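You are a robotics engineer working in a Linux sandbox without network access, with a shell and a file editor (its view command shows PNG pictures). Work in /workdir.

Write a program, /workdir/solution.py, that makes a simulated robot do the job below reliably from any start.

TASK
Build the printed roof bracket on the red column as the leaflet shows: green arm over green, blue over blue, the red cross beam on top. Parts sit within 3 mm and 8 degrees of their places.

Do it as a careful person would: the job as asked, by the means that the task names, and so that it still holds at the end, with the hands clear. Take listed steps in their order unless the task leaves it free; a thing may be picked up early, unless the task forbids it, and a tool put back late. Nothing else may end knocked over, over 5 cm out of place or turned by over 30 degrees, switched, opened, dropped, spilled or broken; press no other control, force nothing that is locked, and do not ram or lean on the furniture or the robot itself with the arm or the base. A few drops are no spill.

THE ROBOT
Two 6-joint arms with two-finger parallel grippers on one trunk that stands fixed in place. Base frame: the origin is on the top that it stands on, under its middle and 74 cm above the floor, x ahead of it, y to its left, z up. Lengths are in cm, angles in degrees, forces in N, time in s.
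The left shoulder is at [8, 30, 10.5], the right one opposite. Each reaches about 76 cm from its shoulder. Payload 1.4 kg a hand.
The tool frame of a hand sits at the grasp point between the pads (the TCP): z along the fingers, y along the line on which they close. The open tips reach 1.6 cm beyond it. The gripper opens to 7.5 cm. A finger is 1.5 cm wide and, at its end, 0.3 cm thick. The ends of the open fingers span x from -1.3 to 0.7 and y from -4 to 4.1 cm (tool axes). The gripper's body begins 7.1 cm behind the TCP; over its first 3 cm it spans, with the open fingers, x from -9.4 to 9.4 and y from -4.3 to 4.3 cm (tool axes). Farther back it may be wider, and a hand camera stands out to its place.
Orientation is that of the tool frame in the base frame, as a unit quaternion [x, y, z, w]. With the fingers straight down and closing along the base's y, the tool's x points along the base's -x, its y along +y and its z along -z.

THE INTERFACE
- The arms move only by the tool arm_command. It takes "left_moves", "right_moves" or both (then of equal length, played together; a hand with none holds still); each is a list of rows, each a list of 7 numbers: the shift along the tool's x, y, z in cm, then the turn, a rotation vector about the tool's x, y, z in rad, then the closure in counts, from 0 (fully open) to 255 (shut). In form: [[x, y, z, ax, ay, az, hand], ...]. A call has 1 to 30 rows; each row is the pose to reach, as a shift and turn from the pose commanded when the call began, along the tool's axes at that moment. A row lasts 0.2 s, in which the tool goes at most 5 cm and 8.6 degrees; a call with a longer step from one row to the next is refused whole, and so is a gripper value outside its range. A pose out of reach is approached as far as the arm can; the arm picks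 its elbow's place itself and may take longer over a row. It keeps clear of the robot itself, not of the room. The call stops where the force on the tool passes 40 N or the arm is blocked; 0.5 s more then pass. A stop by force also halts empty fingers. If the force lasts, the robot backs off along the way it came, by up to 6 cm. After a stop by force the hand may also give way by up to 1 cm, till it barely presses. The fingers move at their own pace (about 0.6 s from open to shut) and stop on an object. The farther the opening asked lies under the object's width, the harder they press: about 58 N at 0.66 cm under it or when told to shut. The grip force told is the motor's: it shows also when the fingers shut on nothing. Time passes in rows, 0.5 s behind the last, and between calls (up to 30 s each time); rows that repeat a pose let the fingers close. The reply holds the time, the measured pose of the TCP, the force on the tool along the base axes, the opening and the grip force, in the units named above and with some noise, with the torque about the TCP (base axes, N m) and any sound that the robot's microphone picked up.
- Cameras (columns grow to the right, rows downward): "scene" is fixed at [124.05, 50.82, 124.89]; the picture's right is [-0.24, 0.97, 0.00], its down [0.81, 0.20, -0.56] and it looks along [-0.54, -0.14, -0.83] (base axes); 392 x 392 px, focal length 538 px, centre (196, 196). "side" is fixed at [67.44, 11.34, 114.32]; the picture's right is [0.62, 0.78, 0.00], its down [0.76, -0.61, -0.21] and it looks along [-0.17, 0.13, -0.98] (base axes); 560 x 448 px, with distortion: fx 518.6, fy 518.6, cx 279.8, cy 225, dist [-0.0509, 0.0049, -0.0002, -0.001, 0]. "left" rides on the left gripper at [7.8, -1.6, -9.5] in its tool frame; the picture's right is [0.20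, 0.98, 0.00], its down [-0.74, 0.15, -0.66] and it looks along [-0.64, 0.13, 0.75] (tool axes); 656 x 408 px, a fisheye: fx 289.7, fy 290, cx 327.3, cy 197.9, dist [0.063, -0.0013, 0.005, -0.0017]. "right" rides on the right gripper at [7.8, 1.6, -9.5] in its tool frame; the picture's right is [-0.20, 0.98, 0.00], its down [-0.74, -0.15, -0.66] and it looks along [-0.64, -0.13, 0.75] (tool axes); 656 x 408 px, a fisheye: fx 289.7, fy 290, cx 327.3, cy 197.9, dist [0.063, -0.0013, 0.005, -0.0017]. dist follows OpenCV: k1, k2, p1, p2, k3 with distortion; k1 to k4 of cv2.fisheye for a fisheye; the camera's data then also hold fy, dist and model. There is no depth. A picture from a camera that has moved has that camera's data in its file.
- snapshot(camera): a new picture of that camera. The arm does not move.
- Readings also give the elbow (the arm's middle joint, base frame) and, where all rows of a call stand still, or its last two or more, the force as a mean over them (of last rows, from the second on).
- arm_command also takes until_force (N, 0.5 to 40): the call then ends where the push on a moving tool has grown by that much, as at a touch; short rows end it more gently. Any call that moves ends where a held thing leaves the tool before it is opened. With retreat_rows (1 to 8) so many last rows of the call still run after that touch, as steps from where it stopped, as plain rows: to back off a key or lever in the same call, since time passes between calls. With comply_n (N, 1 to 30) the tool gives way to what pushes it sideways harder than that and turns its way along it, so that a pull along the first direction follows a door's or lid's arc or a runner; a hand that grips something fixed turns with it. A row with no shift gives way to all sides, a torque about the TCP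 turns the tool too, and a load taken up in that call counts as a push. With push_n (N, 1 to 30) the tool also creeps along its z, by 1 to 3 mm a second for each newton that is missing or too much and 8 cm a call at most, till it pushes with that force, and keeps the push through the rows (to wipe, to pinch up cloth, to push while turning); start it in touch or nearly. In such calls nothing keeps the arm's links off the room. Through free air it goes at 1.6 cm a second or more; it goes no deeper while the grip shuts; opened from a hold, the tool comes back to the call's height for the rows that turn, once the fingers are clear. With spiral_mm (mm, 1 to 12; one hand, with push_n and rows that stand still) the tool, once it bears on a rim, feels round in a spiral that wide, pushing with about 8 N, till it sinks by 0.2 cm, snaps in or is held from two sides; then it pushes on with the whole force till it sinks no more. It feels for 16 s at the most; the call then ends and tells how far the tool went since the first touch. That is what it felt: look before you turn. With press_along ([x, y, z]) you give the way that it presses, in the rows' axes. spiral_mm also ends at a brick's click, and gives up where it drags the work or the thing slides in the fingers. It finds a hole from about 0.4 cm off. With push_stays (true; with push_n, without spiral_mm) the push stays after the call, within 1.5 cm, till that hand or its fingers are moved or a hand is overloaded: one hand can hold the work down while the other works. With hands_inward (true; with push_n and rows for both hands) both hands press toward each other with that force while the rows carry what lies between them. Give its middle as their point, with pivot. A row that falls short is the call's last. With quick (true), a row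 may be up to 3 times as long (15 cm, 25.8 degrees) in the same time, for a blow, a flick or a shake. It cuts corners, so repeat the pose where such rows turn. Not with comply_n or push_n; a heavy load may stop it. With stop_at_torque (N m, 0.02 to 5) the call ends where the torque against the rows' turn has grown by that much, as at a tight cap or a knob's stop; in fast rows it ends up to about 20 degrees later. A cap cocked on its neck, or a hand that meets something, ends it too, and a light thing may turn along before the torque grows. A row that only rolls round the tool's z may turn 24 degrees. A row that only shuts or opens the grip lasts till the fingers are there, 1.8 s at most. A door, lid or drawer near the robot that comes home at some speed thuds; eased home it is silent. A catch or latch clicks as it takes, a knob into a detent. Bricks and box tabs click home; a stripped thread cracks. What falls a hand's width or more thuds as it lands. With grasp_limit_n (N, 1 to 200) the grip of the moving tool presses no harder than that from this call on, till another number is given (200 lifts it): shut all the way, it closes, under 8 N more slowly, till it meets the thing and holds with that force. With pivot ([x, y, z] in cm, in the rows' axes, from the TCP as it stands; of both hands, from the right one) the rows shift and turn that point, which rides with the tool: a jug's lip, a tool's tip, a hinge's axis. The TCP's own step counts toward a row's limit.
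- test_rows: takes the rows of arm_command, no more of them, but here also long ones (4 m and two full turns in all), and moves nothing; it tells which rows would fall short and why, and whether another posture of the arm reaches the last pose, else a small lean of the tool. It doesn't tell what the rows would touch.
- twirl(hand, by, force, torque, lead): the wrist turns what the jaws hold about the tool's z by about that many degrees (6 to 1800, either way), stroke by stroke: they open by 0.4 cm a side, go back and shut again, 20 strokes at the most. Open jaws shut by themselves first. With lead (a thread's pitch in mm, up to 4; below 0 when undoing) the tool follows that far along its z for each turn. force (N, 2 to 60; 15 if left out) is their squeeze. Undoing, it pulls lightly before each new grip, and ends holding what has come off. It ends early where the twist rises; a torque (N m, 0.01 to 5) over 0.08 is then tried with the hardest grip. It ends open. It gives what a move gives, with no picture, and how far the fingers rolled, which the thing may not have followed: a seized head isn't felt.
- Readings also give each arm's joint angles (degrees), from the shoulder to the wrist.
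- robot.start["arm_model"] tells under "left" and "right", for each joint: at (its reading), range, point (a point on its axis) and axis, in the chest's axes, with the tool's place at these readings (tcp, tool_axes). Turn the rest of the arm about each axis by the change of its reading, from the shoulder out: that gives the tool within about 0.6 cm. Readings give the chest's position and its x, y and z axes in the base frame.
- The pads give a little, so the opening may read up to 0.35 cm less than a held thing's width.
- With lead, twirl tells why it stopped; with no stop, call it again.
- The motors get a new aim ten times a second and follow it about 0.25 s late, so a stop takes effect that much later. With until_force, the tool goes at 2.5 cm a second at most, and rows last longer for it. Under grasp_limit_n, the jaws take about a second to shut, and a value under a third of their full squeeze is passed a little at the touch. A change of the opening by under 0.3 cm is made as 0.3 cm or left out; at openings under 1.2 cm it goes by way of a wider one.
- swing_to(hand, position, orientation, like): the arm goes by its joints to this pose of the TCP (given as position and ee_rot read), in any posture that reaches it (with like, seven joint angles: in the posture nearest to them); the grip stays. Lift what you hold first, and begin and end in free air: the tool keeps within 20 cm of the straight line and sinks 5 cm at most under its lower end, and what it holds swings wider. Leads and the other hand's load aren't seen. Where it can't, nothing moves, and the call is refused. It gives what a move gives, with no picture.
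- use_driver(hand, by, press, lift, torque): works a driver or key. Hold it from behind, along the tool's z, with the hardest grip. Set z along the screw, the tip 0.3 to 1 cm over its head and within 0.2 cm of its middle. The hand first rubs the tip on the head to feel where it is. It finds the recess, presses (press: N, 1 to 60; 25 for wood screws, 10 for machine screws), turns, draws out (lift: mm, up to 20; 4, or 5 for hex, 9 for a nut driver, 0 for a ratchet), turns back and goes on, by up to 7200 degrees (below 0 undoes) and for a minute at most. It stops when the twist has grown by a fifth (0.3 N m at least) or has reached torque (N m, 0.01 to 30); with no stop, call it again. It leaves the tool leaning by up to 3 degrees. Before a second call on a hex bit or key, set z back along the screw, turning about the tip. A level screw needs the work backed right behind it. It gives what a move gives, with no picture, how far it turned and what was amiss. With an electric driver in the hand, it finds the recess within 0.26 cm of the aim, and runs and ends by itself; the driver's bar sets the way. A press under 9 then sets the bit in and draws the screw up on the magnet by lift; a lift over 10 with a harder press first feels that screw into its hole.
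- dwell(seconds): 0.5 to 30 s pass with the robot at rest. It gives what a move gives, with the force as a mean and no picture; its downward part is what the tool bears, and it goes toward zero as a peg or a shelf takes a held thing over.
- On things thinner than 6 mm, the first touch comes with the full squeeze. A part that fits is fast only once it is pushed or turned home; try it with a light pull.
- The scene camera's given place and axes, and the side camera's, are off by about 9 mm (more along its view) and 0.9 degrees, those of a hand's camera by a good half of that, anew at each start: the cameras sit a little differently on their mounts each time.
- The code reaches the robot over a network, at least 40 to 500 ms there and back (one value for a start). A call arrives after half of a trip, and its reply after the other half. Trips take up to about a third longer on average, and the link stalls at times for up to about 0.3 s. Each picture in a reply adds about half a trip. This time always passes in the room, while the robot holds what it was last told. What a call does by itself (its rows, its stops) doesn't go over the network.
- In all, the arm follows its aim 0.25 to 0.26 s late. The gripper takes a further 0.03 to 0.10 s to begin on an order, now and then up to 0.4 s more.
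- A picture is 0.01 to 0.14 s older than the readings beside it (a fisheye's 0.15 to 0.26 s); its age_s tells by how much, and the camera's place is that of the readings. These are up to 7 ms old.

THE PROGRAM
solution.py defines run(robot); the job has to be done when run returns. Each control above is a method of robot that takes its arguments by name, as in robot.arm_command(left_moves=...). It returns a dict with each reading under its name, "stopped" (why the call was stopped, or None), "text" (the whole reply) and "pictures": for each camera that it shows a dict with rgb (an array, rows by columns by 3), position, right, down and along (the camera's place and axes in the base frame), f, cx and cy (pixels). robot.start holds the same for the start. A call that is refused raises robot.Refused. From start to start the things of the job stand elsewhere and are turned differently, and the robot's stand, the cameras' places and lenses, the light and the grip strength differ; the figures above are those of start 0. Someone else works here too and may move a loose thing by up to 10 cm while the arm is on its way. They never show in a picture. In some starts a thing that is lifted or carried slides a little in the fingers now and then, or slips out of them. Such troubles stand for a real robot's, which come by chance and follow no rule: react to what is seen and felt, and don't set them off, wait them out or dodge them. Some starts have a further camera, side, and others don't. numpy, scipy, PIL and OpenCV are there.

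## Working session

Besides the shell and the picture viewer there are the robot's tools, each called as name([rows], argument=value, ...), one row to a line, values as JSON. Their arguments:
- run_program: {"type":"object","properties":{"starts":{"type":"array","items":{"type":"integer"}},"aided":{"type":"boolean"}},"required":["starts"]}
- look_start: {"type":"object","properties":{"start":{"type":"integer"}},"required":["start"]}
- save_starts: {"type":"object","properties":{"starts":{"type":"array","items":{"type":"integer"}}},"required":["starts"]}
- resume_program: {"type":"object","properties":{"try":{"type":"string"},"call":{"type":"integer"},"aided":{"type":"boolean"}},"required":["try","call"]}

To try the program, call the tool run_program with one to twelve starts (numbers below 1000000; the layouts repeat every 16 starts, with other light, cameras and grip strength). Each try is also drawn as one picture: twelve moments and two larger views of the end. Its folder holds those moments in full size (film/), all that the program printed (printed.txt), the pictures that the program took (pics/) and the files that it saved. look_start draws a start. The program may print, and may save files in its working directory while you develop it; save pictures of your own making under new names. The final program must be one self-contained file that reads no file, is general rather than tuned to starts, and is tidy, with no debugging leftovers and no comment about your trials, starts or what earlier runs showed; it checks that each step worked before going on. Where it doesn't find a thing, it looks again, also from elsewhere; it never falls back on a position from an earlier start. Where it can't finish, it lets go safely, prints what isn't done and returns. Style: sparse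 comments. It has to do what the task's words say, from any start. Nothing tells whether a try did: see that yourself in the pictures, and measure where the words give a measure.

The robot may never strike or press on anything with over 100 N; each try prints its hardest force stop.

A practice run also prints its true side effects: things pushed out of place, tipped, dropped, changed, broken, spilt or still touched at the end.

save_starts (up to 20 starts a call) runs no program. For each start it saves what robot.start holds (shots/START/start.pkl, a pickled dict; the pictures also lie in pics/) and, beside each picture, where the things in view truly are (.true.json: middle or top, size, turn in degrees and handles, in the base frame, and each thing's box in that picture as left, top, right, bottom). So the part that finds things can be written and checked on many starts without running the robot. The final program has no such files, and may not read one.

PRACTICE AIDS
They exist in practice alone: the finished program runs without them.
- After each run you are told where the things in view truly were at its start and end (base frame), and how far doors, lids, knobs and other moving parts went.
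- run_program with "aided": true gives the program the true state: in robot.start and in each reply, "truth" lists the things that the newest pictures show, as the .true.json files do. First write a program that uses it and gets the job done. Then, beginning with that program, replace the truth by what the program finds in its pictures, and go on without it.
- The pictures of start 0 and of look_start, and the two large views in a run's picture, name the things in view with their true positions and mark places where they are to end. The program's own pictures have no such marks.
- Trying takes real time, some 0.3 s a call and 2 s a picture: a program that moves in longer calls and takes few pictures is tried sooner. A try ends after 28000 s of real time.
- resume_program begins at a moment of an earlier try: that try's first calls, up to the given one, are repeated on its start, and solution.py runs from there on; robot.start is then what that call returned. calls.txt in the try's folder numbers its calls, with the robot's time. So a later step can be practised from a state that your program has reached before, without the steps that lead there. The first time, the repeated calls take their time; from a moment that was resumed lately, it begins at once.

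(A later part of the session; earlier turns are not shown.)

```bash
cd /workdir && cat s/g_job.py
```

```text
# ---------------------------------------------------------------- the job

LAST_PLACE = {p.kind: i for i, p in enumerate(PLACES)}


def rests_on(i, j):
    return any(s == j or rests_on(s, j) for s in PLACES[i].supports)


class Builder(Handler):
    def __init__(self, robot):
        super().__init__(robot)
        self.handled, self.setbacks = Counter(), Counter()
        self.lane, self.regrip, self.doubtful = None, False, False

    def base(self):
        if not self.scene.of_kind('base'):
            raise Setback('the base has gone from its place')
        return max(self.scene.of_kind('base'), key=lambda p: p.support)

    def built(self):
        return {p.place: p for p in self.scene.parts if p.place is not None}

    def nominal(self, i):
        return self.base().T @ PLACES[i].pose

    def goal(self, i):
        """The place as its supports truly sit, drawn toward the leaflet's measure by what play there is."""
        nominal, built, before, after = self.nominal(i), self.built(), [], []
        for s in PLACES[i].supports:
            kind, planned = PLACES[s].kind, inv(nominal) @ self.nominal(s)
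            anchors = apply(planned, np.array([[0, 0, 1.5]])) if kind == 'block' else box((-2, 2), (-2, 2), [0])
            before.append(anchors)
            after.append(apply(nearest_twin(kind, inv(nominal) @ built[s].T, planned) @ inv(planned), anchors))
        if not before:
            return nominal
        a, b = np.vstack(before), np.vstack(after)
        arms, offset = a - a.mean(0), (b - a).mean(0)
        yaw = np.cross(arms, b - a)[:, 2].sum() / (arms[:, :2] ** 2).sum()
        offset[:2] -= np.clip(offset[:2], -.015, .015)
        return nominal @ shift(*offset) @ turn(Z, yaw - np.clip(yaw, -.4 * DEG, .4 * DEG))

    def standing(self, i, padding=0.):
        """The solids that may stand by the time this place is filled."""
        height = PLACES[i].pose[2, 3]
        return [s for j, p in enumerate(PLACES) if j < i or (j > i and p.kind == 'block' and p.pose[2, 3] == height)
                for s in solids_of(p.kind, self.nominal(j), padding)]

    def next_place(self):
        """The farthest open place of the leaflet's next step."""
        todo = [i for i in range(len(PLACES)) if i not in self.built()]
        step = [i for i in todo if PLACES[i].kind == PLACES[todo[0]].kind and i < todo[0] + 4
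                and PLACES[i].pose[2, 3] == PLACES[todo[0]].pose[2, 3]]
        return max(step, key=lambda i: norm(self.nominal(i)[:2, 3] - FOOT[self.arm.hand][:2]), default=None)

    def picks(self, part, solids=None, skew=0.):
        """The rating and the pose of each grasp of the part where it lies; after setbacks with some chance in it."""
        solids = self.room.solids([part]) if solids is None else solids
        grasps = skewed(part.kind, GRASPS[part.kind][0], skew) if skew else GRASPS[part.kind][0]
        score, twin = rate(self.room, part.kind, part.T, grasps, solids, spare=spare_for(skew))
        return score + self.room.random.normal(size=len(score)) * .05 * min(8, self.setbacks[len(self.built())]), twin @ grasps

    def outlook(self, part):
        """What will be in the way when the part's turn comes at the latest."""
        i = LAST_PLACE[part.kind]
        gone = [p for p in self.scene.parts if p.kind != 'base' and (LAST_PLACE[p.kind] <= i or p.place is not None)]
        return self.room.solids(gone) + self.standing(i, 1.5)

    def wanted(self, part):
        """How well each grasp will suit the part's place."""
        i, (poses, merits) = LAST_PLACE[part.kind], GRASPS[part.kind]
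        fixtures = self.room.solids([p for p in self.scene.parts if p.kind != 'base'])
        return merits + np.max([rate(self.room, part.kind, self.nominal(j), poses, fixtures + self.standing(j))[0]
                                for j in range(i - 3 * (part.kind == 'block'), i + 1)], 0)

    def free_space(self, part):
        """A map of the distance to the table's edge and to all else on it."""
        table = self.scene.table
        free = np.ones(table.room.shape, np.uint8)
        for solid in self.room.solids([part]):
            for piece in solid.shape.pieces:
                cv2.fillConvexPoly(free, cv2.convexHull(table.cells(apply(solid.T, piece))), 0)
        return cv2.distanceTransform(free, cv2.DIST_L2, 5) * table.CELL

    def spots(self, part, rest):
        """Free poses on the table, the most spacious first."""
        table, random, scene = self.scene.table, self.room.random, self.scene
        azimuth, radius, yaw = random.uniform((-1.7, 20, 0), (1.7, 62, 2 * np.pi), (6000, 3)).T
        x, y = FOOT[scene.hand][:2, None] + radius * np.array([np.cos(azimuth), np.sin(azimuth)])
        T = shift(x, y) @ turn(Z, yaw) @ rest
        space = table.lookup(np.minimum(self.free_space(part), table.room - 1.5), apply(T, part.shapes[0].points[::12])).min(1)
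        usable = (space > 1.2) & (x > 10)
        if scene.leaflet is not None:
            usable &= (inv(scene.leaflet) @ T)[:, 1, 3] < 0
        here = self.tool() if part is scene.held else part.T
        worth = (.25 * np.minimum(space, 5) - .012 * distance(T, here))[usable]
        for i in np.argsort(-worth - random.uniform(0, .5, len(worth)))[:100]:
            if self.lane is None or self.room.gaps(*self.lane, solids_of(part.kind, T[usable][i]))[:, 0].min() > 2.5:
                yield T[usable][i], worth[i]

    def restage(self, part, skews=(0,)):
        """Sets the part down where it can be taken for its place; False if there is no way to."""
        kind, (poses, merits), room = part.kind, GRASPS[part.kind], self.room
        if part is self.scene.held:
            holds, grasps, held, ease, skew = np.zeros(1), None, inv(part.T)[None], .15, 0
        else:
            (holds, grasps), skew = max(((self.picks(part, skew=s), s) for s in skews), key=lambda o: (o[0][0] + merits).max())
            holds, held, ease = holds + merits, poses, 0
        if holds.max() == NEVER:
            return False
        wanted = self.wanted(part)
        first, second = (np.argsort(-v)[:min(150, np.sum(v > NEVER))] for v in (holds, wanted))
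        now, later, options = room.solids([part]), self.outlook(part), []
        for T, worth in self.spots(part, np.eye(4)):
            down = rate(room, kind, T, held[first], now, ease)[0] + holds[first]
            if down.max() > NEVER:
                up = rate(room, kind, T, poses[second], later + now)[0] + wanted[second]
                options.append((worth + down.max() + max(-12, up.max(initial=NEVER)), T, first[down.argmax()]))
                if sum(option[0] > -7 for option in options) >= 10:
                    break
        if not options:
            return False
        _, T, best = max(options, key=lambda option: option[0])
        self.handled[part] += 1
        if part is not self.scene.held:
            self.pick(part, grasps[best], spare_for(skew))
        above = self.put(lambda: T)
        self.scene.reset(part, *lying(shift(*part.T[:2, 3]) @ turn(Z, heading(part.T))))
        self.glide(above)
        self.look()
        return True

    def pulls(self, part, solids, space):
        """Ways to draw the part nearer: their merit, the tool's pose, the pull and the postures on the way."""
        scene, room = self.scene, self.room
        tools, merits = drags(room, part)
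        gaps = room.gaps(scene.joints_for(tools[:1500])[0], 0, solids).min(1) if len(tools) else np.zeros(0)
        best = np.flatnonzero(gaps > .6)[:120]
        inward, options = unit((FOOT[scene.hand] - part.centre()) * (1, 1, 0)), []
        outline, lengths = apply(part.T, part.shapes[0].points[::4]), np.arange(1., 11)
        for angle in np.array([0, -15, 15, -30, 30, -45, 45]) * DEG if len(best) else ():
            way = turn(Z, angle)[:3, :3] @ inward
            spaces = scene.table.lookup(space, outline + lengths[:, None, None] * way).min(1)
            edges = scene.table.lookup(scene.table.room, part.centre() + np.r_[0, lengths][:, None] * way)
            lane = np.cumprod((spaces >= min(1.2, scene.table.lookup(space, outline).min())) & (edges[1:] >= min(3, edges[0])))
            q, slack = scene.joints_for(shift(*(lengths[:, None] * way).T)[:, None] @ tools[best])
            gap = room.gaps(q.reshape(-1, 6), 0, solids).min(1).reshape(slack.shape)
            steps = (np.cumprod((gap > .6) & (slack > 0), 0) * lane[:, None]).sum(0)
            worth = merits[best] + .25 * steps * np.cos(angle) + .4 * np.minimum(gaps[best], 2) - .5 * abs(angle)
            options += [(worth[k], tools[best[k]], steps[k] * way, q[:steps[k], k]) for k in np.flatnonzero(steps >= 3)]
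        return sorted(options, key=lambda option: -option[0])

    def draw_nearer(self, part):
        options = self.pulls(part, self.room.solids([part]), self.free_space(part))
        if options:
            self.handled[part] += 1
            self.drag(part, *options[0][1:3])
        return bool(options)

    def make_way(self, part):
        """Moves a loose part that keeps the hand from this one."""
        scene, room = self.scene, self.room
        others = [p for p in scene.loose() if p is not part]
        fixtures = room.solids(others + [part])
        score, grasps = self.picks(part, fixtures)
        if score.max() > NEVER:
            tools = part.T @ grasps[np.argsort(-score)[:min(30, np.sum(score > NEVER))]]
            lanes = [(scene.joints_for(shift(z=np.array([0, 1.5, 3])) @ T)[0], WIDTH[part.kind] + SPARE) for T in tools]
        else:
            lanes = [(option[3], 3.) for option in self.pulls(part, fixtures, np.full(scene.table.room.shape, FAR))[:60:2]]
        solids = [s for p in others for s in solids_of(p.kind, p.T)]
        blocked = [(room.gaps(*lane, solids)[:, :-2].min(0), lane) for lane in lanes]
        for gaps, self.lane in sorted(blocked, key=lambda b: (b[0] < 1) @ [p.shapes[0].radius + 9 for p in others])[:5]:
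            try:
                if any(self.handled[others[k]] < 4 and (self.restage(others[k]) or self.draw_nearer(others[k]))
                       for k in np.argsort(gaps)[:3] if gaps[k] < 1):
                    return True
            finally:
                self.lane = None
        return False

    def improve(self, part):
        if self.handled[part] >= 9:
            return False
        if self.restage(part) or (part.kind == 'block' and self.draw_nearer(part)):
            return True
        if part.T[2, 2] > .99 and any(self.restage(part, (-s * DEG, s * DEG)) for s in (9, 17, 25)):
            return True
        return self.make_way(part) or (part.kind != 'block' and self.draw_nearer(part))

    def provide(self):
        """Moves, while there is room for the hand, a part that would be out of reach when its turn comes."""
        near_first = sorted(self.scene.loose(), key=lambda p: norm(p.T[:3, 3] - FOOT[self.arm.hand]))
        return any(self.picks(part, self.outlook(part))[0].max() == NEVER and self.improve(part) for part in near_first)

    def fetch(self, i):
        """Picks up a part for this place, or makes one easier to get."""
        kind = PLACES[i].kind
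        poses, merits = GRASPS[kind]
        wanted, options = rate(self.room, kind, self.goal(i), poses, self.room.solids())[0] + merits, []
        for part in self.scene.loose():
            if part.kind == kind:
                score, grasps = self.picks(part)
                options.append(((score + wanted).max(), part, grasps[(score + wanted).argmax()]))
        options.sort(key=lambda option: -option[0])
        score, part, grasp = options[0]
        if score < wanted.max() - 1.8 and not self.handled[part] and self.restage(part):
            return
        if score > NEVER:
            self.pick(part, grasp)
        elif not any(self.improve(option[1]) for option in options):
            raise Setback(f'no way to bring a {kind} to its place')

    def fill(self, i):
        scene, part = self.scene, self.scene.held
        above = self.put(lambda: self.goal(i), PLACES[i].depth)
        part.place, part.T = i, nearest_twin(part.kind, part.T, self.nominal(i))
        for other in self.built().values():
            scene.loosen(other, (.03, .03, .01), (.1, .1, .3))
        scene.loosen(self.base(), (.01, .01, 0), (0, 0, .1))
        self.glide(above)
        self.look(search=False)
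        self.doubtful = not self.shows(part) or bool(self.faults())
        if not self.doubtful:
            self.seat(part)

    def seat(self, part):
        place = PLACES[part.place]
        anchors = [(self.built()[s], PLACES[s].pose) for s in place.supports] or [(self.base(), np.eye(4))]
        for anchor, T in anchors:
            self.scene.tie(part, anchor, inv(T) @ place.pose, (.1, .1, .02), (.4, .4, 2))

    def faults(self):
        errors = {part: misfit(part.kind, part.T, self.nominal(i)) for i, part in self.built().items()}
        return [part for part, (shifted, turned) in errors.items() if shifted > .3 or turned > 5 * DEG]

    def audit(self):
        """Measures the bracket anew from several sides."""
        scene, sightings = self.scene, {part: [] for part in self.built().values()}
        for part in sightings:
            scene.loosen(part, (.15, .15, .15), (1.5, 1.5, 1.5))

        def note():
            for part in sightings:
                if self.seen[part][1] >= 15:
                    sightings[part].append(self.shows(part))

        self.inspect(self.base().T[:3, 3] + (0, 0, max((p.T[2, 3] for p in sightings), default=4)), 3, (17, 25), note)
        self.doubtful = False
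        for part, seen in sightings.items():
            if len(seen) > 1 and not any(seen):
                scene.dropped.add(part.kind)
                scene.forget(part)
        for i, part in sorted(self.built().items()):
            if part not in self.faults() and all(s in self.built() for s in PLACES[i].supports):
                self.seat(part)

    def take_off(self):
        """The topmost part that sits badly, or rests on one that does; None if all is well."""
        built = self.built()
        bad = [p.place for p in self.faults()] + [s for i in built for s in PLACES[i].supports if s not in built]
        return built.get(max((i for i in built if any(i == j or rests_on(i, j) for j in bad)), default=None))

    def search(self):
        """Looks over the table, from where they were last seen, until all parts are accounted for."""
        scene, table, foot = self.scene, self.scene.table, FOOT[self.arm.hand] * (1, 1, 0)
        hint = scene.last_seen.get(scene.missing()[0], foot) * (1, 1, 0)
        points = grid(hint, 8, 0., 13.).reshape(-1, 3)
        points = points[(table.lookup(table.room, points) > 0) & (norm(points - foot, axis=1) < 78) & (points[:, 0] > -5)]
        if self.arm.gap < 6 and not scene.held:
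            self.arm.open(7.5)
        for point in [hint, hint, *points[np.argsort(norm(points - hint, axis=1))]]:
            self.inspect(point, 1, (24, 40))
            if not scene.missing():
                return
        scene.dropped.update(scene.missing())
        raise Setback(f'cannot find the {scene.missing()[0]}')

    def recover(self, setback):
        scene, arm, held = self.scene, self.arm, self.scene.held
        if held and arm.gap < WIDTH[held.kind] - .6:
            print(f'the {held.kind} slipped out of the fingers')
            scene.forget(held)
            scene.last_seen[held.kind] = (self.tool() @ held.T)[:3, 3]
            scene.dropped.add(held.kind)
            self.doubtful = bool(self.built())
        elif isinstance(setback, Lost) and setback.part in scene.parts:
            if scene.fixed(setback.part):
                self.doubtful = True
            else:
                scene.forget(setback.part)
        self.regrip = isinstance(setback, Awkward)
        self.back_off()

    def advance(self):
        """Does the next thing that is needed; False when the bracket stands."""
        scene = self.scene
        if scene.missing() and not (scene.held and 'base' not in scene.missing()):
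            self.search()
        elif self.doubtful and not scene.held:
            self.audit()
        elif scene.held:
            i = self.next_place()
            if not (self.regrip or self.take_off() or PLACES[i].kind != scene.held.kind):
                self.fill(i)
            elif not self.restage(scene.held):
                raise Setback(f'no place to set the {scene.held.kind} down')
            self.regrip = False
        elif self.take_off():
            part = self.take_off()
            score, grasps = self.picks(part)
            if score.max() == NEVER:
                raise Stuck(f'the {part.kind} sits badly and cannot be taken off')
            self.pick(part, grasps[(score + GRASPS[part.kind][1]).argmax()])
        elif self.next_place() is None:
            return False
        elif not self.provide():
            self.fetch(self.next_place())
        return True

    def build(self):
        self.survey()
        if 'base' not in self.scene.missing():
            self.inspect(self.base().centre(), 3)
        setback, checked = None, False
        for _ in range(200):
            try:
                if setback:
                    self.recover(setback)
                setback = None
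                if self.advance():
                    checked = False
                elif checked:
                    break
                else:
                    self.audit()
                    checked = True
            except Setback as error:
                print(error)
                setback = error
                self.setbacks[len(self.built())] += 1
                if self.setbacks[len(self.built())] > 10:
                    raise Stuck(str(error))
        self.go(tower(self.arm.q[0] / DEG, 0))


def run(robot):
    Builder(robot).build()
```

```bash
cd /workdir && cat s/a_geometry.py
```

```text
"""Builds the printed roof bracket on the column with one arm and its hand camera.

Lengths are in cm, angles in radians, poses are 4 x 4 matrices. The table top is z = 0.
"""
import itertools
from collections import Counter, namedtuple

import cv2
import numpy as np
from scipy.sparse.csgraph import dijkstra
from scipy.spatial import ConvexHull
from scipy.spatial.transform import Rotation

DEG = np.pi / 180
X, Y, Z = 0, 1, 2
norm = np.linalg.norm


class Setback(Exception):
    """A step didn't work out and has to be planned anew."""


class Lost(Setback):
    """A part doesn't show where it was."""

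    def __init__(self, part):
        super().__init__(f'the {part.kind} does not show where it was')
        self.part = part


class Awkward(Setback):
    def __init__(self, part):
        super().__init__(f'the {part.kind} cannot be put there as it is held')


class Stuck(Exception):
    """The job can't be finished."""


# ---------------------------------------------------------------- poses

def shift(x=0., y=0., z=0.):
    T = np.tile(np.eye(4), np.broadcast(x, y, z).shape + (1, 1))
    T[..., 0, 3], T[..., 1, 3], T[..., 2, 3] = x, y, z
    return T


def turn(axis, angle):
    T = np.tile(np.eye(4), np.shape(angle) + (1, 1))
    i, j = (axis + 1) % 3, (axis + 2) % 3
    T[..., i, i] = T[..., j, j] = np.cos(angle)
    T[..., j, i] = np.sin(angle)
    T[..., i, j] = -T[..., j, i]
    return T


def pose(rotation, position):
    T = shift(*position)
    T[:3, :3] = rotation
    return T


def inv(T):
    return np.linalg.inv(T)


def exp(twist):
    return pose(Rotation.from_rotvec(twist[3:]).as_matrix(), twist[:3])


def log(T):
    return np.concatenate([T[..., :3, 3], Rotation.from_matrix(T[..., :3, :3]).as_rotvec()], -1)


def adjoint(T):
    R = T[:3, :3]
    return np.block([[R, np.cross(T[:3, 3], R.T).T], [np.zeros((3, 3)), R]])


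def apply(T, points):
    return points @ np.swapaxes(T[..., :3, :3], -1, -2) + T[..., None, :3, 3]


def unit(v):
    return v / (norm(v, axis=-1, keepdims=True) + 1e-12)


def heading(T):
    return np.arctan2(T[1, 0], T[0, 0])


def distance(A, B):
    return norm(A[..., :3, 3] - B[..., :3, 3], axis=-1)


# ---------------------------------------------------------------- the arm

FOOT = {'left': np.array([6., 30., 10.5]), 'right': np.array([6., -30., 10.5])}
UPPER, FORE, FORE_RISE, WRIST = 26.403, 24.497, 6.002, 7.401
STRAIGHT = np.arctan2(FORE_RISE, FORE)
DOWN = turn(Y, np.pi)
FLANGE = shift(-4.4, 0, -16.63) @ DOWN
LOWEST = np.array([-148, -88, 2, -88, -88, -118]) * DEG
HIGHEST = np.array([148, 118, 175, 88, 88, 118]) * DEG


def links(hand, q):
    upper = shift(*FOOT[hand]) @ turn(Z, q[..., 0]) @ shift(2) @ turn(Y, q[..., 1])
    fore = upper @ shift(z=UPPER) @ turn(Y, q[..., 2] - np.pi / 2)
    wrist = fore @ shift(FORE, 0, FORE_RISE) @ turn(Y, q[..., 3] - np.pi / 2)
    tool = wrist @ shift(z=-WRIST) @ turn(X, q[..., 4]) @ turn(Z, q[..., 5]) @ FLANGE
    return upper, fore, wrist, tool


def joints_for(hand, T):
    """Joint angles for tool poses, and how far (cm) each lies beyond the stretched arm."""
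    T = T @ inv(FLANGE)
    w = T[..., :3, 3] - FOOT[hand]
    swivel = np.arctan2(w[..., 1], w[..., 0])
    M = turn(Z, -swivel) @ T
    pitch = np.arctan2(M[..., 0, 2], M[..., 2, 2])
    r = np.hypot(w[..., 0], w[..., 1]) - 2 + WRIST * np.sin(pitch)
    z = w[..., 2] + WRIST * np.cos(pitch)
    fore = np.hypot(FORE, FORE_RISE)
    bend = np.arccos(np.clip((r * r + z * z - UPPER ** 2 - fore ** 2) / (2 * UPPER * fore), -1, 1))
    shoulder = np.arctan2(r, z) - np.arctan2(fore * np.sin(bend), UPPER + fore * np.cos(bend))
    elbow = bend + STRAIGHT
    q = [swivel, shoulder, elbow, pitch + np.pi - shoulder - elbow,
         -np.arcsin(np.clip(M[..., 1, 2], -1, 1)), np.arctan2(M[..., 1, 0], M[..., 1, 1])]
    return np.stack(q, -1), np.hypot(r, z) - UPPER - fore


def gravity_load(hand, q):
    """The weight's torque on joints 2 to 6, each in parts of its usual size."""
    upper, fore, wrist, tool = links(hand, q)
    grip = tool @ shift(-4.4, 0, -9)
    roll = wrist @ shift(z=-WRIST)
    masses = [(1.4, upper @ shift(z=UPPER / 2)), (1., fore @ shift(FORE / 2, 0, 3)), (.47, wrist), (.4, roll),
              (.5, grip), (.1, tool @ shift(6, 0, -9))]
    axes = [(upper, Y, 0, 50), (fore, Y, 1, 50), (wrist, Y, 3, 10), (roll, X, 4, 5), (grip, Z, 5, 2)]
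    return np.stack([sum(m * np.cross(A[..., :3, k], T[..., :3, 3] - A[..., :3, 3])[..., 2] for m, T in masses[first:])
                     / usual for A, k, first, usual in axes], -1)


def read_pose(reply, hand):
    return pose(Rotation.from_quat(reply[hand + '_ee_rot']).as_matrix(), reply[hand + '_position'])


def read_joints(reply, hand):
    """The joint readings, made finer with the reading of the tool's place."""
    a, side = np.array(reply[hand + '_joint angles'], float), 1 if hand == 'right' else -1
    q = np.array([side * a[0], a[1], a[3], a[4], -side * (a[5] - 90), -side * a[6]]) * DEG
    p = links(hand, q + np.vstack([np.zeros(6), 1e-5 * np.eye(6)]))[3][:, :3, 3]
    J = (p[1:] - p[0]).T / 1e-5
    return q + J.T @ np.linalg.solve(J @ J.T + 200 * np.eye(3), np.array(reply[hand + '_position']) - p[0])


# ---------------------------------------------------------------- shapes

OTHER, RED, ORANGE, YELLOW, GREEN, BLUE, GREY, DARK, WOOD = range(9)


class Shape:
    """A union of convex pieces, with samples along its edges."""

    def __init__(self, colour, pieces, step=.12):
        self.colour, self.pieces, self.step = colour, pieces, step
        planes, samples = [], []
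        for v in pieces:
            hull = ConvexHull(v)
            eq = hull.equations
            planes.append(eq[np.unique(eq.round(4) + 0., axis=0, return_index=True)[1]])
            for f, k in np.ndindex(*hull.neighbors.shape):
                g = hull.neighbors[f, k]
                if g > f and eq[f, :3] @ eq[g, :3] < .9999:
                    a, b = v[np.delete(hull.simplices[f], k)]
                    n = max(1, int(norm(b - a) / step))
                    along = a + (np.arange(n)[:, None] + .5) / n * (b - a)
                    samples.append(np.c_[along, np.tile(np.r_[unit(b - a), eq[f, :3], eq[g, :3]], (n, 1))])
        self.planes = np.vstack(planes)
        self.first = np.cumsum([0] + [len(p) for p in planes])[:-1]
        self.corners = np.vstack(pieces)
        self.bounds = np.array([[v.min(0) for v in pieces], [v.max(0) for v in pieces]])
        s = np.vstack(samples)
        across = .02 * unit(s[:, 6:9] - s[:, 9:])
        s = s[(self.distance(s[:, :3] + across) > 1e-4) & (self.distance(s[:, :3] - across) > 1e-4)]
        self.points, self.tangents, self.faces1, self.faces2 = np.split(s, 4, axis=1)
        self.low, self.high = self.corners.min(0), self.corners.max(0)
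        self.centre = (self.low + self.high) / 2
        self.radius = norm(self.corners - self.centre, axis=1).max()

    def distance(self, points):
        """A lower bound of each point's distance, negative inside."""
        planes = np.maximum.reduceat(points @ self.planes[:, :3].T + self.planes[:, 3], self.first, axis=1)
        boxes = norm(points[:, None] - np.clip(points[:, None], *self.bounds), axis=2)
        return np.where(planes > 0, np.maximum(planes, boxes), planes).min(1)

    def cast(self, origin, rays):
        depth = np.full(len(rays), np.inf)
        w = self.centre - origin
        near = np.flatnonzero(w @ w - (rays @ w) ** 2 < self.radius ** 2)
        if len(near):
            slope = rays[near] @ self.planes[:, :3].T
            slope[np.abs(slope) < 1e-9] = 1e-9
            t = -(self.planes[:, :3] @ origin + self.planes[:, 3]) / slope
            enter = np.maximum.reduceat(np.where(slope < 0, t, -np.inf), self.first, axis=1)
            leave = np.minimum.reduceat(np.where(slope > 0, t, np.inf), self.first, axis=1)
            depth[near] = np.where((enter < leave) & (enter > 0), enter, np.inf).min(1)
        return depth


def box(xs, ys, zs):
    return np.array(list(itertools.product(xs, ys, zs)), float)


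def tiers(*levels, x=0.):
    return np.vstack([box((x - half, x + half), (-half, half), [z]) for half, z in levels])


def discs(*levels, sides=32):
    angles = np.arange(sides) * 2 * np.pi / sides
    return np.vstack([np.c_[r * np.cos(angles), r * np.sin(angles), np.full(sides, z)] for r, z in levels])


def bar(profile, half):
    return np.array([[x, y, z] for x, z in profile for y in (-half, half)], float)


def around(piece, quarters):
    return [apply(turn(Z, k * np.pi / 2), piece) for k in quarters]


def arm_shape(colour, half):
    end = [(half - 1.85, 0), (half - .48, .52), (half, 1.29), (half, 2.41)]
    if colour == GREEN:
        notch, middle = [(.95, 0), (.95, 2.26), (1.1, 2.41)], (0, 1.2)
    else:
        notch, middle = [(1.1, 0), (.95, .15), (.95, 2.41)], (1.2, 2.41)
    peg = tiers((.4, 2.41), (.4, 3.), (.3, 3.1), x=half - 1.4)
    return Shape(colour, around(bar(notch + end, .9), (0, 2)) + around(peg, (0, 2))
                 + [box((-.95, .95), (-.9, .9), middle)])


CAP_EAR = np.vstack([box((.94, 2.8), (.94, 2.8), (1.8, 2.8)), box((1.14, 2.8), (1.14, 2.8), [3.])])
BLOCK_WALL = bar([(.94, 1.21), (1.5, 1.21), (1.5, 2.1), (1.1, 2.1), (.94, 1.94)], 1.5)
SHAPES = {
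    'base': [Shape(GREY, [tiers((7, 0), (7, 2.), (6.8, 2.2)), discs((2.9, 2.2), (2.4, 2.7), sides=16)]),
             Shape(RED, [discs((2.19, 2.7), (2.19, 7.2)), tiers((.8, 7.2), (.8, 8.13), (.68, 8.25))])],
    'cap': [Shape(ORANGE, [tiers((2.1, 0), (2.8, 1.22), (2.8, 1.8))] + around(CAP_EAR, range(4)))],
    'block': [Shape(YELLOW, [tiers((1.03, 0), (1.5, .83), (1.5, 1.21))] + around(BLOCK_WALL, (1, 3)))],
    'short green arm': [arm_shape(GREEN, 6.2)],
    'short blue arm': [arm_shape(BLUE, 6.2)],
    'long green arm': [arm_shape(GREEN, 10.2)],
    'long blue arm': [arm_shape(BLUE, 10.2)],
    'cross beam': [Shape(RED, around(box((-10.8, 10.8), (-.87, .87), (0, 2)), (0, 1)))],
}
COUNT = {kind: 8 if kind == 'block' else 1 for kind in SHAPES}
FOLDS = {kind: 4 if kind in ('base', 'cap', 'cross beam') else 2 for kind in SHAPES}

# The leaflet's steps: what goes where on the base, how deep it sinks in, and on which earlier places it rests.
Place = namedtuple('Place', 'kind pose depth supports')
QUARTER = [turn(Z, k * np.pi / 2) for k in range(4)]
PLACES = ([Place('cap', shift(z=7.2), 1.05, ()),
           Place('short green arm', shift(z=9.), 1.2, (0,)),
           Place('short blue arm', QUARTER[1] @ shift(z=9.), 2.4, (0, 1))]
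          + [Place('block', QUARTER[k] @ shift(4.8, 0, 11.4), .7, (1 + k % 2,)) for k in range(4)]
          + [Place('long green arm', shift(z=12.6), .9, (3, 4, 5, 6)),
             Place('long blue arm', QUARTER[1] @ shift(z=12.6), 2.4, (4, 6, 7))]
          + [Place('block', QUARTER[k] @ shift(8.8, 0, 15.), .7, (7 + k % 2,)) for k in range(4)]
          + [Place('cross beam', shift(z=16.2), .9, (9, 10, 11, 12))])

# The leaflet leans back from its lower edge, which runs along its x.
LEAFLET_LEAN = turn(X, -27 * DEG)
LEAFLET = Shape(GREY, [apply(LEAFLET_LEAN, box((-21, 21), (0, .3), (0, 30.2))), box((-21, 21), (0, 19.3), (0, .5)),
                       np.vstack([box((-16, 16), (0, 19.3), [0]), box((-16, 16), [13.5], [26.5])])], step=2)

# A finger by its sections in the tool frame: z, front x, back x, inner y, outer y in front, outer y behind.
FINGER_SECTIONS = np.array([[1.6, .54, -.5, -.08, .19, .19], [1.45, .52, -.76, -.07, .28, .28],
                            [0, .43, -2.31, .01, .55, .5], [-2, .52, -4.05, .12, 1.08, .9],
                            [-4.3, .5, -6.13, .25, 2.1, 1.6]])


def finger_shape(side):
    rings = [np.array([[front, side * inner, z], [back, side * inner, z], [front, side * a, z], [back, side * b, z]])
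             for z, front, back, inner, a, b in FINGER_SECTIONS]
    return Shape(DARK, [np.vstack(pair) for pair in zip(rings, rings[1:])])


FINGERS = {side: finger_shape(side) for side in (-1, 1)}
PALM = Shape(OTHER, [box((-9.8, 1.2), (-6.8, 6.8), (-8, -3.7))], step=2)


def rests(kind):
    """The ways in which a part can lie on a flat top, upright first."""
    tilts = [np.eye(4), turn(X, np.pi), turn(X, np.pi / 2), turn(Y, np.pi / 2)]
    count = {'base': 1, 'cross beam': 1, 'cap': 3, 'block': 4}.get(kind, 3)
    shape = SHAPES[kind][0]
    poses = [T @ shift(*-shape.centre) for T in tilts[:count]]
    return [shift(z=-apply(T, shape.corners)[:, 2].min()) @ T for T in poses]
```

```bash
cd /workdir && cat s/f_hand.py s/e_arm.py
```

```text
# ---------------------------------------------------------------- looking, picking and putting

NEVER = -np.inf
SURVEY = [(0, 0), (-30, 0), (-55, -90), (-20, -90), (20, -90), (55, -90), (30, 0), (55, 90), (20, 90), (-20, 90), (-55, 90)]


def working_hand(robot):
    picture = robot.start['pictures']['scene']
    top = TopView(View(picture, white_balance(picture)), camera_pose(picture), [], (35, 0), 80)
    found = top.find(lambda p: min(norm(p[:2] - foot[:2]) for foot in FOOT.values()) < 82 and p[0] > -8)
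    if not found:
        raise Stuck('no parts are to be seen')
    return 'left' if np.median([T[1, 3] for _, T in found]) > 0 else 'right'


def tower(swivel, roll):
    return TOWER + np.array([swivel, 0, 0, 0, 0, roll]) * DEG


class Handler:
    def __init__(self, robot):
        hand, start = working_hand(robot), robot.start
        idle = 'right' if hand == 'left' else 'left'
        self.arm = Arm(robot, hand)
        self.scene = Scene(hand, inv(read_pose(start, hand)) @ camera_pose(start['pictures'][hand]))
        self.room = Room(self.scene, idle, read_joints(start, idle))
        self.gain, self.view, self.seen = None, None, {}

    def look(self, **options):
        picture = self.arm.snapshot()
        if self.gain is None:
            self.gain = white_balance(picture)
        self.view = View(picture, self.gain)
        self.seen = self.scene.observe(self.view, self.arm.q, self.arm.gap, **options)

    def shows(self, part):
        fitting, count = self.seen.get(part, (0, 0))
        return fitting > .5 and count >= 15

    def tool(self):
        return self.scene.tool(self.arm.q)

    def go(self, q):
        arm, held = self.arm, self.scene.held
        if not arm.in_step:
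            arm.get_in_step()
        arm.travel(self.room.route(arm.q, q, arm.gap, held and Load(held.kind, held.T)))

    def glide(self, T, pace=.8, gain=0.):
        """Takes the tool straight to the pose."""
        start = self.scene.tool(self.arm.wanted)
        twist = log(inv(start) @ T)
        q, slack = self.scene.joints_for(np.array([start @ exp(twist * s) for s in np.linspace(0, 1, 9)]))
        if slack[1:].min() < -1.5 * DEG:
            raise Setback('out of reach')
        self.arm.glide(q, pace, gain)

    def home_in(self, T, frame, span, tolerance, tries=6):
        """Corrects the tool until what lies within `span` of the frame is where it should be."""
        for attempt in range(tries + 1):
            error = log(self.tool() @ inv(T))[3:], (self.tool() @ inv(T) @ frame - frame)[:3, 3]
            aside = norm(error[1][:2]) + span * abs(error[0][2])
            if attempt == tries or (aside < tolerance and abs(error[1][2]) + span * norm(error[0][:2]) < 4 * tolerance):
                return aside
            self.arm.nudge(self.scene.joints_for(T)[0])

    def headroom(self, T, opening, part, load=None):
        """How high the tool can rise straight from this pose."""
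        lifts = np.arange(LIFT, 6.6, .5)
        q, slack = self.scene.joints_for(shift(z=lifts) @ T)
        free = self.room.gaps(q, opening, self.room.solids([part]), load).min(1)
        clear = np.cumprod((slack > 1.5 * DEG) & (free > min(free[0], 1.5) - .05))
        return lifts[max(0, clear.sum() - 1)]

    def survey(self):
        arm, scene, views = self.arm, self.scene, []
        first = arm.q, arm.gap

        def swing(q):
            arm.travel([(np.linspace(arm.q, q, 40), np.full(40, FAR))])

        swing(tower(arm.q[0] / DEG, 0))
        arm.get_in_step()
        for i, posture in enumerate(SURVEY):
            arm.closure = 190 if i == 1 else 0
            swing(tower(*posture))
            self.look(fingers=i < 3)
            views.append((self.view, arm.q))
        scene.observe(View(arm.robot.start['pictures'][arm.hand], self.gain), *first)
        scene.table = Map(scene, views)
        leaflet, score = scene.table.find_leaflet()
        if score > 35:
            scene.leaflet = leaflet @ shift(y=-.4)

    def viewpoints(self, target, distances):
        """Postures, well clear of everything, from which the hand's camera looks at the target."""
        random, scene = self.room.random, self.scene
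        angles = random.uniform((-180, -10, -15), (180, 50, 15), (400, 3)) * DEG
        tools = turn(Z, angles[:, 0]) @ turn(Y, -angles[:, 1]) @ turn(X, angles[:, 2]) @ DOWN
        cameras = tools @ scene.mount
        eyes = target - cameras[:, :3, 2] * random.uniform(*distances, (400, 1))
        q, slack = scene.joints_for(shift(*(eyes - cameras[:, :3, 3]).T) @ tools)
        q = q[(slack > 3 * DEG) & (cameras[:, 2, 2] < -.35)]
        held = scene.held
        return q[self.room.gaps(q, self.arm.gap, self.room.solids(), held and Load(held.kind, held.T)).min(1) > FAR - .3]

    def inspect(self, target, count, distances=(22, 30), done=lambda: False):
        """Looks at a point from sides that differ as much as they can."""
        postures, used = self.viewpoints(target, distances), [self.arm.q]
        for _ in range(count if len(postures) else 0):
            eyes = self.scene.camera(postures)
            novelty = distance(eyes[:, None], self.scene.camera(np.array(used))).min(1)
            used.append(postures[(np.minimum(novelty, 22) - .08 * self.room.apart(postures, self.arm.q)).argmax()])
            self.go(used[-1])
            self.look()
            if done():
                return

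    def hover_over(self, part, T, opening):
        """Goes to above the tool pose and makes sure that the part still lies there."""
        planned, lift = part.T, self.headroom(T, opening, part)
        self.go(self.scene.joints_for(shift(z=lift) @ T)[0])
        self.arm.open(opening)
        self.look(fingers=True)
        self.confirm(part, planned)
        return lift

    def confirm(self, part, planned):
        if not self.shows(part):
            raise Lost(part)
        moved = log(inv(planned) @ part.T)
        if norm(moved[:3]) > 1.5 or norm(moved[3:]) > 12 * DEG:
            raise Setback(f'the {part.kind} lies otherwise than thought')

    def pick(self, part, grasp, least=SPARE):
        arm, scene, room, kind = self.arm, self.scene, self.room, part.kind

        def tool(lift):
            return shift(z=lift) @ part.T @ grasp

        q = scene.joints_for(tool(np.array([0, 1.2, 2.4])))[0]
        spare = next((s for s in (1.8, 1.5, 1.2) if s > least and WIDTH[kind] + s <= 7.5
                      and room.gaps(q, WIDTH[kind] + s, room.solids([part]))[:, :-1].min() > s / 2.5), least)
        lift = self.hover_over(part, tool(0), WIDTH[kind] + spare)
        if rate(room, kind, part.T, grasp[None], room.solids([part]), .12, least)[0][0] == NEVER:
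            raise Setback(f'no room for the fingers at the {kind}')
        self.glide(tool(3))
        self.home_in(tool(3), tool(3), 2, .1, 3)
        self.glide(tool(1.5), .5)
        self.glide(tool(.4), .5, gain=1)
        planned = part.T
        self.look(search=False)
        self.confirm(part, planned)
        self.glide(tool(0), .5, gain=1)
        self.home_in(tool(0), tool(0), 2, .06, 3)
        if distance(self.tool(), tool(0)) > .45:
            raise Setback(f'the fingers did not get round the {kind}')
        q, above = arm.q, tool(lift)
        arm.shut()
        if abs(arm.gap - WIDTH[kind] + .1) > .35:
            arm.open(WIDTH[kind] + spare)
            raise Lost(part)
        scene.take(part, q)
        self.glide(above)

    def drag(self, part, contact, pull):
        """Draws the part nearer under the shut fingers."""
        grasp = inv(part.T) @ contact
        self.hover_over(part, contact, 0.3)
        self.arm.shut()
        contact = part.T @ grasp
        self.glide(shift(z=1.6) @ contact)
        self.glide(shift(z=.8) @ contact, .4, gain=1)
        planned = part.T
        self.look(search=False)
        self.confirm(part, planned)
        contact = part.T @ grasp
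        self.home_in(shift(z=.6) @ contact, contact, 0, .1, 5)
        self.glide(shift(z=-PRESS) @ contact, .4)
        self.glide(shift(*pull[:2], -PRESS) @ contact, .5)
        self.glide(shift(*pull[:2], LIFT) @ contact)
        self.arm.open(6)
        part.tumbled, part.lead = True, 0
        self.scene.reset(part, *lying(shift(*pull) @ part.T))
        self.look()
        if not self.shows(part):
            self.scene.dropped.add(part.kind)
            raise Lost(part)

    def watch_load(self):
        """Looks, and takes note if the part has slid in the fingers."""
        part = self.scene.held
        self.scene.loosen(part, (.04, .01, .04), (.2, .5, .2))
        self.look(search=False)
        if not self.shows(part):
            raise Setback(f'the {part.kind} does not show in the fingers as it should')

    def tipped(self):
        """How far the end of any built arm has risen, as it does when something bears on its other end."""
        scene = self.scene
        arms = [p for p in scene.parts if p.place is not None and 'arm' in p.kind]
        if not arms:
            return 0.
        free = {p: (p.T, spread(p.T, (.15, .15, .3), (4, 4, 1))) for p in scene.parts if p.place}
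        fit = scene.fit(View(self.arm.snapshot(), self.gain), self.arm.q, self.arm.gap, free, {'finger'})
        rises = [1. if share(fit, p) < .35 else (apply(fit.poses[p], ends) - apply(p.T, ends))[:, 2].max()
                 for p in arms for ends in [box(np.array([-1, 1]) * p.shapes[0].high[0], [0], [1.2])]
                 if fit.expected.get(p, 0) >= 30 and self.seen[p][0] > .7]
        return max(rises, default=0.)

    def wiggle(self, frame):
        angles = np.arange(1, 25) * np.pi / 4
        size = np.interp(angles, (0, 12, 16, angles[-1]), (.08, .22, .22, 0))
        moves = frame @ shift(size * np.cos(angles), size * np.sin(angles)) @ turn(Z, 5 * DEG * size * np.sin(angles / 1.5))
        self.arm.shake(self.scene.joints_for(moves @ inv(frame) @ self.scene.tool(self.arm.wanted))[0])

    def lower(self, T, watch):
        """Lowers the held part to the tool pose, wiggling it in where it catches."""
        def caught():
            return self.tool()[2, 3] - T[2, 3] > .25 or (watch and self.tipped() > .45)

        self.glide(T, .3)
        if .1 < self.tool()[2, 3] - T[2, 3] < .4:
            self.glide(shift(z=T[2, 3] - self.tool()[2, 3]) @ T, .3)
        if caught():
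            self.wiggle(T @ self.scene.held.T)
            if caught():
                raise Setback(f'the {self.scene.held.kind} does not go in')

    def put(self, goal, depth=0.):
        """Sets the held part down at goal(), into which it sinks by `depth`."""
        arm, scene, part = self.arm, self.scene, self.scene.held
        kind, planned = part.kind, goal()

        def tool(lift):
            return shift(z=lift) @ goal() @ twin @ inv(part.T)

        def check():
            self.watch_load()
            if distance(goal(), planned) > 1.2:
                raise Setback('the base stands otherwise than thought')
            if depth and not any(self.shows(p) for p in scene.parts if p.kind == 'base' or p.place is not None):
                raise Lost(scene.of_kind('base')[0])
            q, slack = scene.joints_for(tool(np.array([0, depth + .4])))
            if slack.min() < 0 or self.room.gaps(q, WIDTH[kind] + SPARE, self.room.solids()).min() < 0:
                raise Awkward(part)

        score, (twin,) = rate(self.room, kind, planned, inv(part.T)[None], self.room.solids(), ease=.15)
        if score[0] == NEVER:
            raise Awkward(part)
        lift = self.headroom(tool(0), WIDTH[kind] + SPARE, part, Load(kind, part.T))
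        self.go(scene.joints_for(tool(lift))[0])
        check()
        self.glide(tool(min(lift, depth + 1.3)))
        self.glide(tool(depth + .8), .4, gain=1)
        self.glide(tool(depth + .4), .4, gain=1)
        if depth:
            check()
            self.home_in(tool(depth + .3), shift(z=depth + .3) @ goal(), max(4, .7 * part.shapes[0].high[0]), .04, 8)
            if depth > 2:
                self.lower(tool(depth - .7), False)
            self.lower(tool(min(depth, .9) - .38), True)
            self.lower(tool(.08), False)
        else:
            self.glide(tool(0), .4, gain=1)
        arm.open(WIDTH[kind] + 1.2)
        T, above, scene.held = self.tool() @ part.T, tool(lift), None
        scene.reset(part, shift(z=goal()[2, 3] - T[2, 3]) @ T, spread(T, (.2, .2, .2), (2, 2, 2)))
        return above

    def back_off(self):
        """Rises straight out of any narrow place."""
        arm, held = self.arm, self.scene.held
        if self.room.gaps(arm.q[None], arm.gap, self.room.solids(), held and Load(held.kind, held.T)).min() < 1:
            lifted = shift(z=np.arange(0, 4.1, .5)) @ self.tool()
            q, slack = self.scene.joints_for(lifted)
            count = np.cumprod(slack[1:] > -DEG).sum()
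            if count:
                arm.wanted = arm.aim
                arm.glide(np.vstack([arm.aim, q[1:count + 1]]), .6)
# ---------------------------------------------------------------- moving

class Arm:
    """Moves one arm so that its readings follow given postures."""

    def __init__(self, robot, hand):
        self.robot, self.hand, self.closure = robot, hand, 0
        self.read(robot.start)
        self.lose_track()

    def read(self, reply):
        self.reply, self.q, self.gap = reply, read_joints(reply, self.hand), reply[self.hand + '_finger_gap']

    def lose_track(self):
        self.aim, self.wanted, self.in_step = self.q, self.q, False

    def get_in_step(self):
        """Rows count from the commanded pose, which only an absolute move makes known again."""
        T = links(self.hand, self.aim)[3]
        try:
            self.read(self.robot.swing_to(hand=self.hand, position=T[:3, 3].tolist(),
                                          orientation=Rotation.from_matrix(T[:3, :3]).as_quat().tolist(),
                                          like=list(self.reply[self.hand + '_joint angles'])))
            self.in_step = True
        except self.robot.Refused:
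            pass

    def play(self, aims, **options):
        for first in range(0, len(aims), 30):
            chunk = np.array(aims[first:first + 30])
            rows = log(inv(links(self.hand, self.aim)[3]) @ links(self.hand, chunk)[3]).tolist()
            self.read(self.robot.arm_command(**{self.hand + '_moves': [row + [self.closure] for row in rows]}, **options))
            self.aim = chunk[-1]
            short = [key for key in self.reply if 'out of reach' in key]
            if self.reply['stopped'] or short:
                self.lose_track()
                raise Setback(self.reply['stopped'] or short[0])

    def paced(self, postures, pace):
        """The path in rows of `pace` cm, shorter ones near its ends."""
        tools = links(self.hand, postures)[3]
        steps = log(inv(tools[:-1]) @ tools[1:])
        lengths = np.maximum(norm(steps[:, :3], axis=1), 27 * norm(steps[:, 3:], axis=1))
        rows = np.r_[0, np.cumsum(lengths / pace + 1e-9)]
        count = int(np.ceil(rows[-1])) + 2
        speed = np.minimum(np.minimum(np.arange(count) + 1, count - np.arange(count)), 2.5)
        at = np.cumsum(speed) / speed.sum() * rows[-1]
        return np.stack([np.interp(at, rows, joint) for joint in postures.T], 1)

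    def travel(self, legs):
        aims = np.vstack([self.paced(q, np.clip(1.1 * np.minimum(free[1:], free[:-1]), .7, 3.2)) for q, free in legs])
        aims += np.linspace(1, 0, len(aims))[:, None] * (self.aim - legs[0][0][0])
        self.wanted = legs[-1][0][-1]
        self.play(list(aims) + [aims[-1]])

    def glide(self, postures, pace, gain=0.):
        """Goes along, making up for `gain` times the error that the last move left."""
        offset = self.aim - self.wanted + gain * (self.wanted - self.q)
        aims = self.paced(postures, pace) + offset
        self.wanted = postures[-1]
        self.play(aims)

    def nudge(self, goal):
        self.wanted = goal
        self.play([self.aim + np.clip(.8 * (goal - self.q), -3 * DEG, 3 * DEG)] * 2)

    def shake(self, postures):
        self.play(postures + self.aim - self.wanted)

    def open(self, gap):
        self.closure = int(np.clip(255 * (1 - gap / 7.5), 0, 255))
        self.play([self.aim])

    def shut(self):
        self.closure = 255
        self.play([self.aim], grasp_limit_n=40)

    def snapshot(self):
        return self.robot.snapshot(camera=self.hand)['pictures'][self.hand]
```

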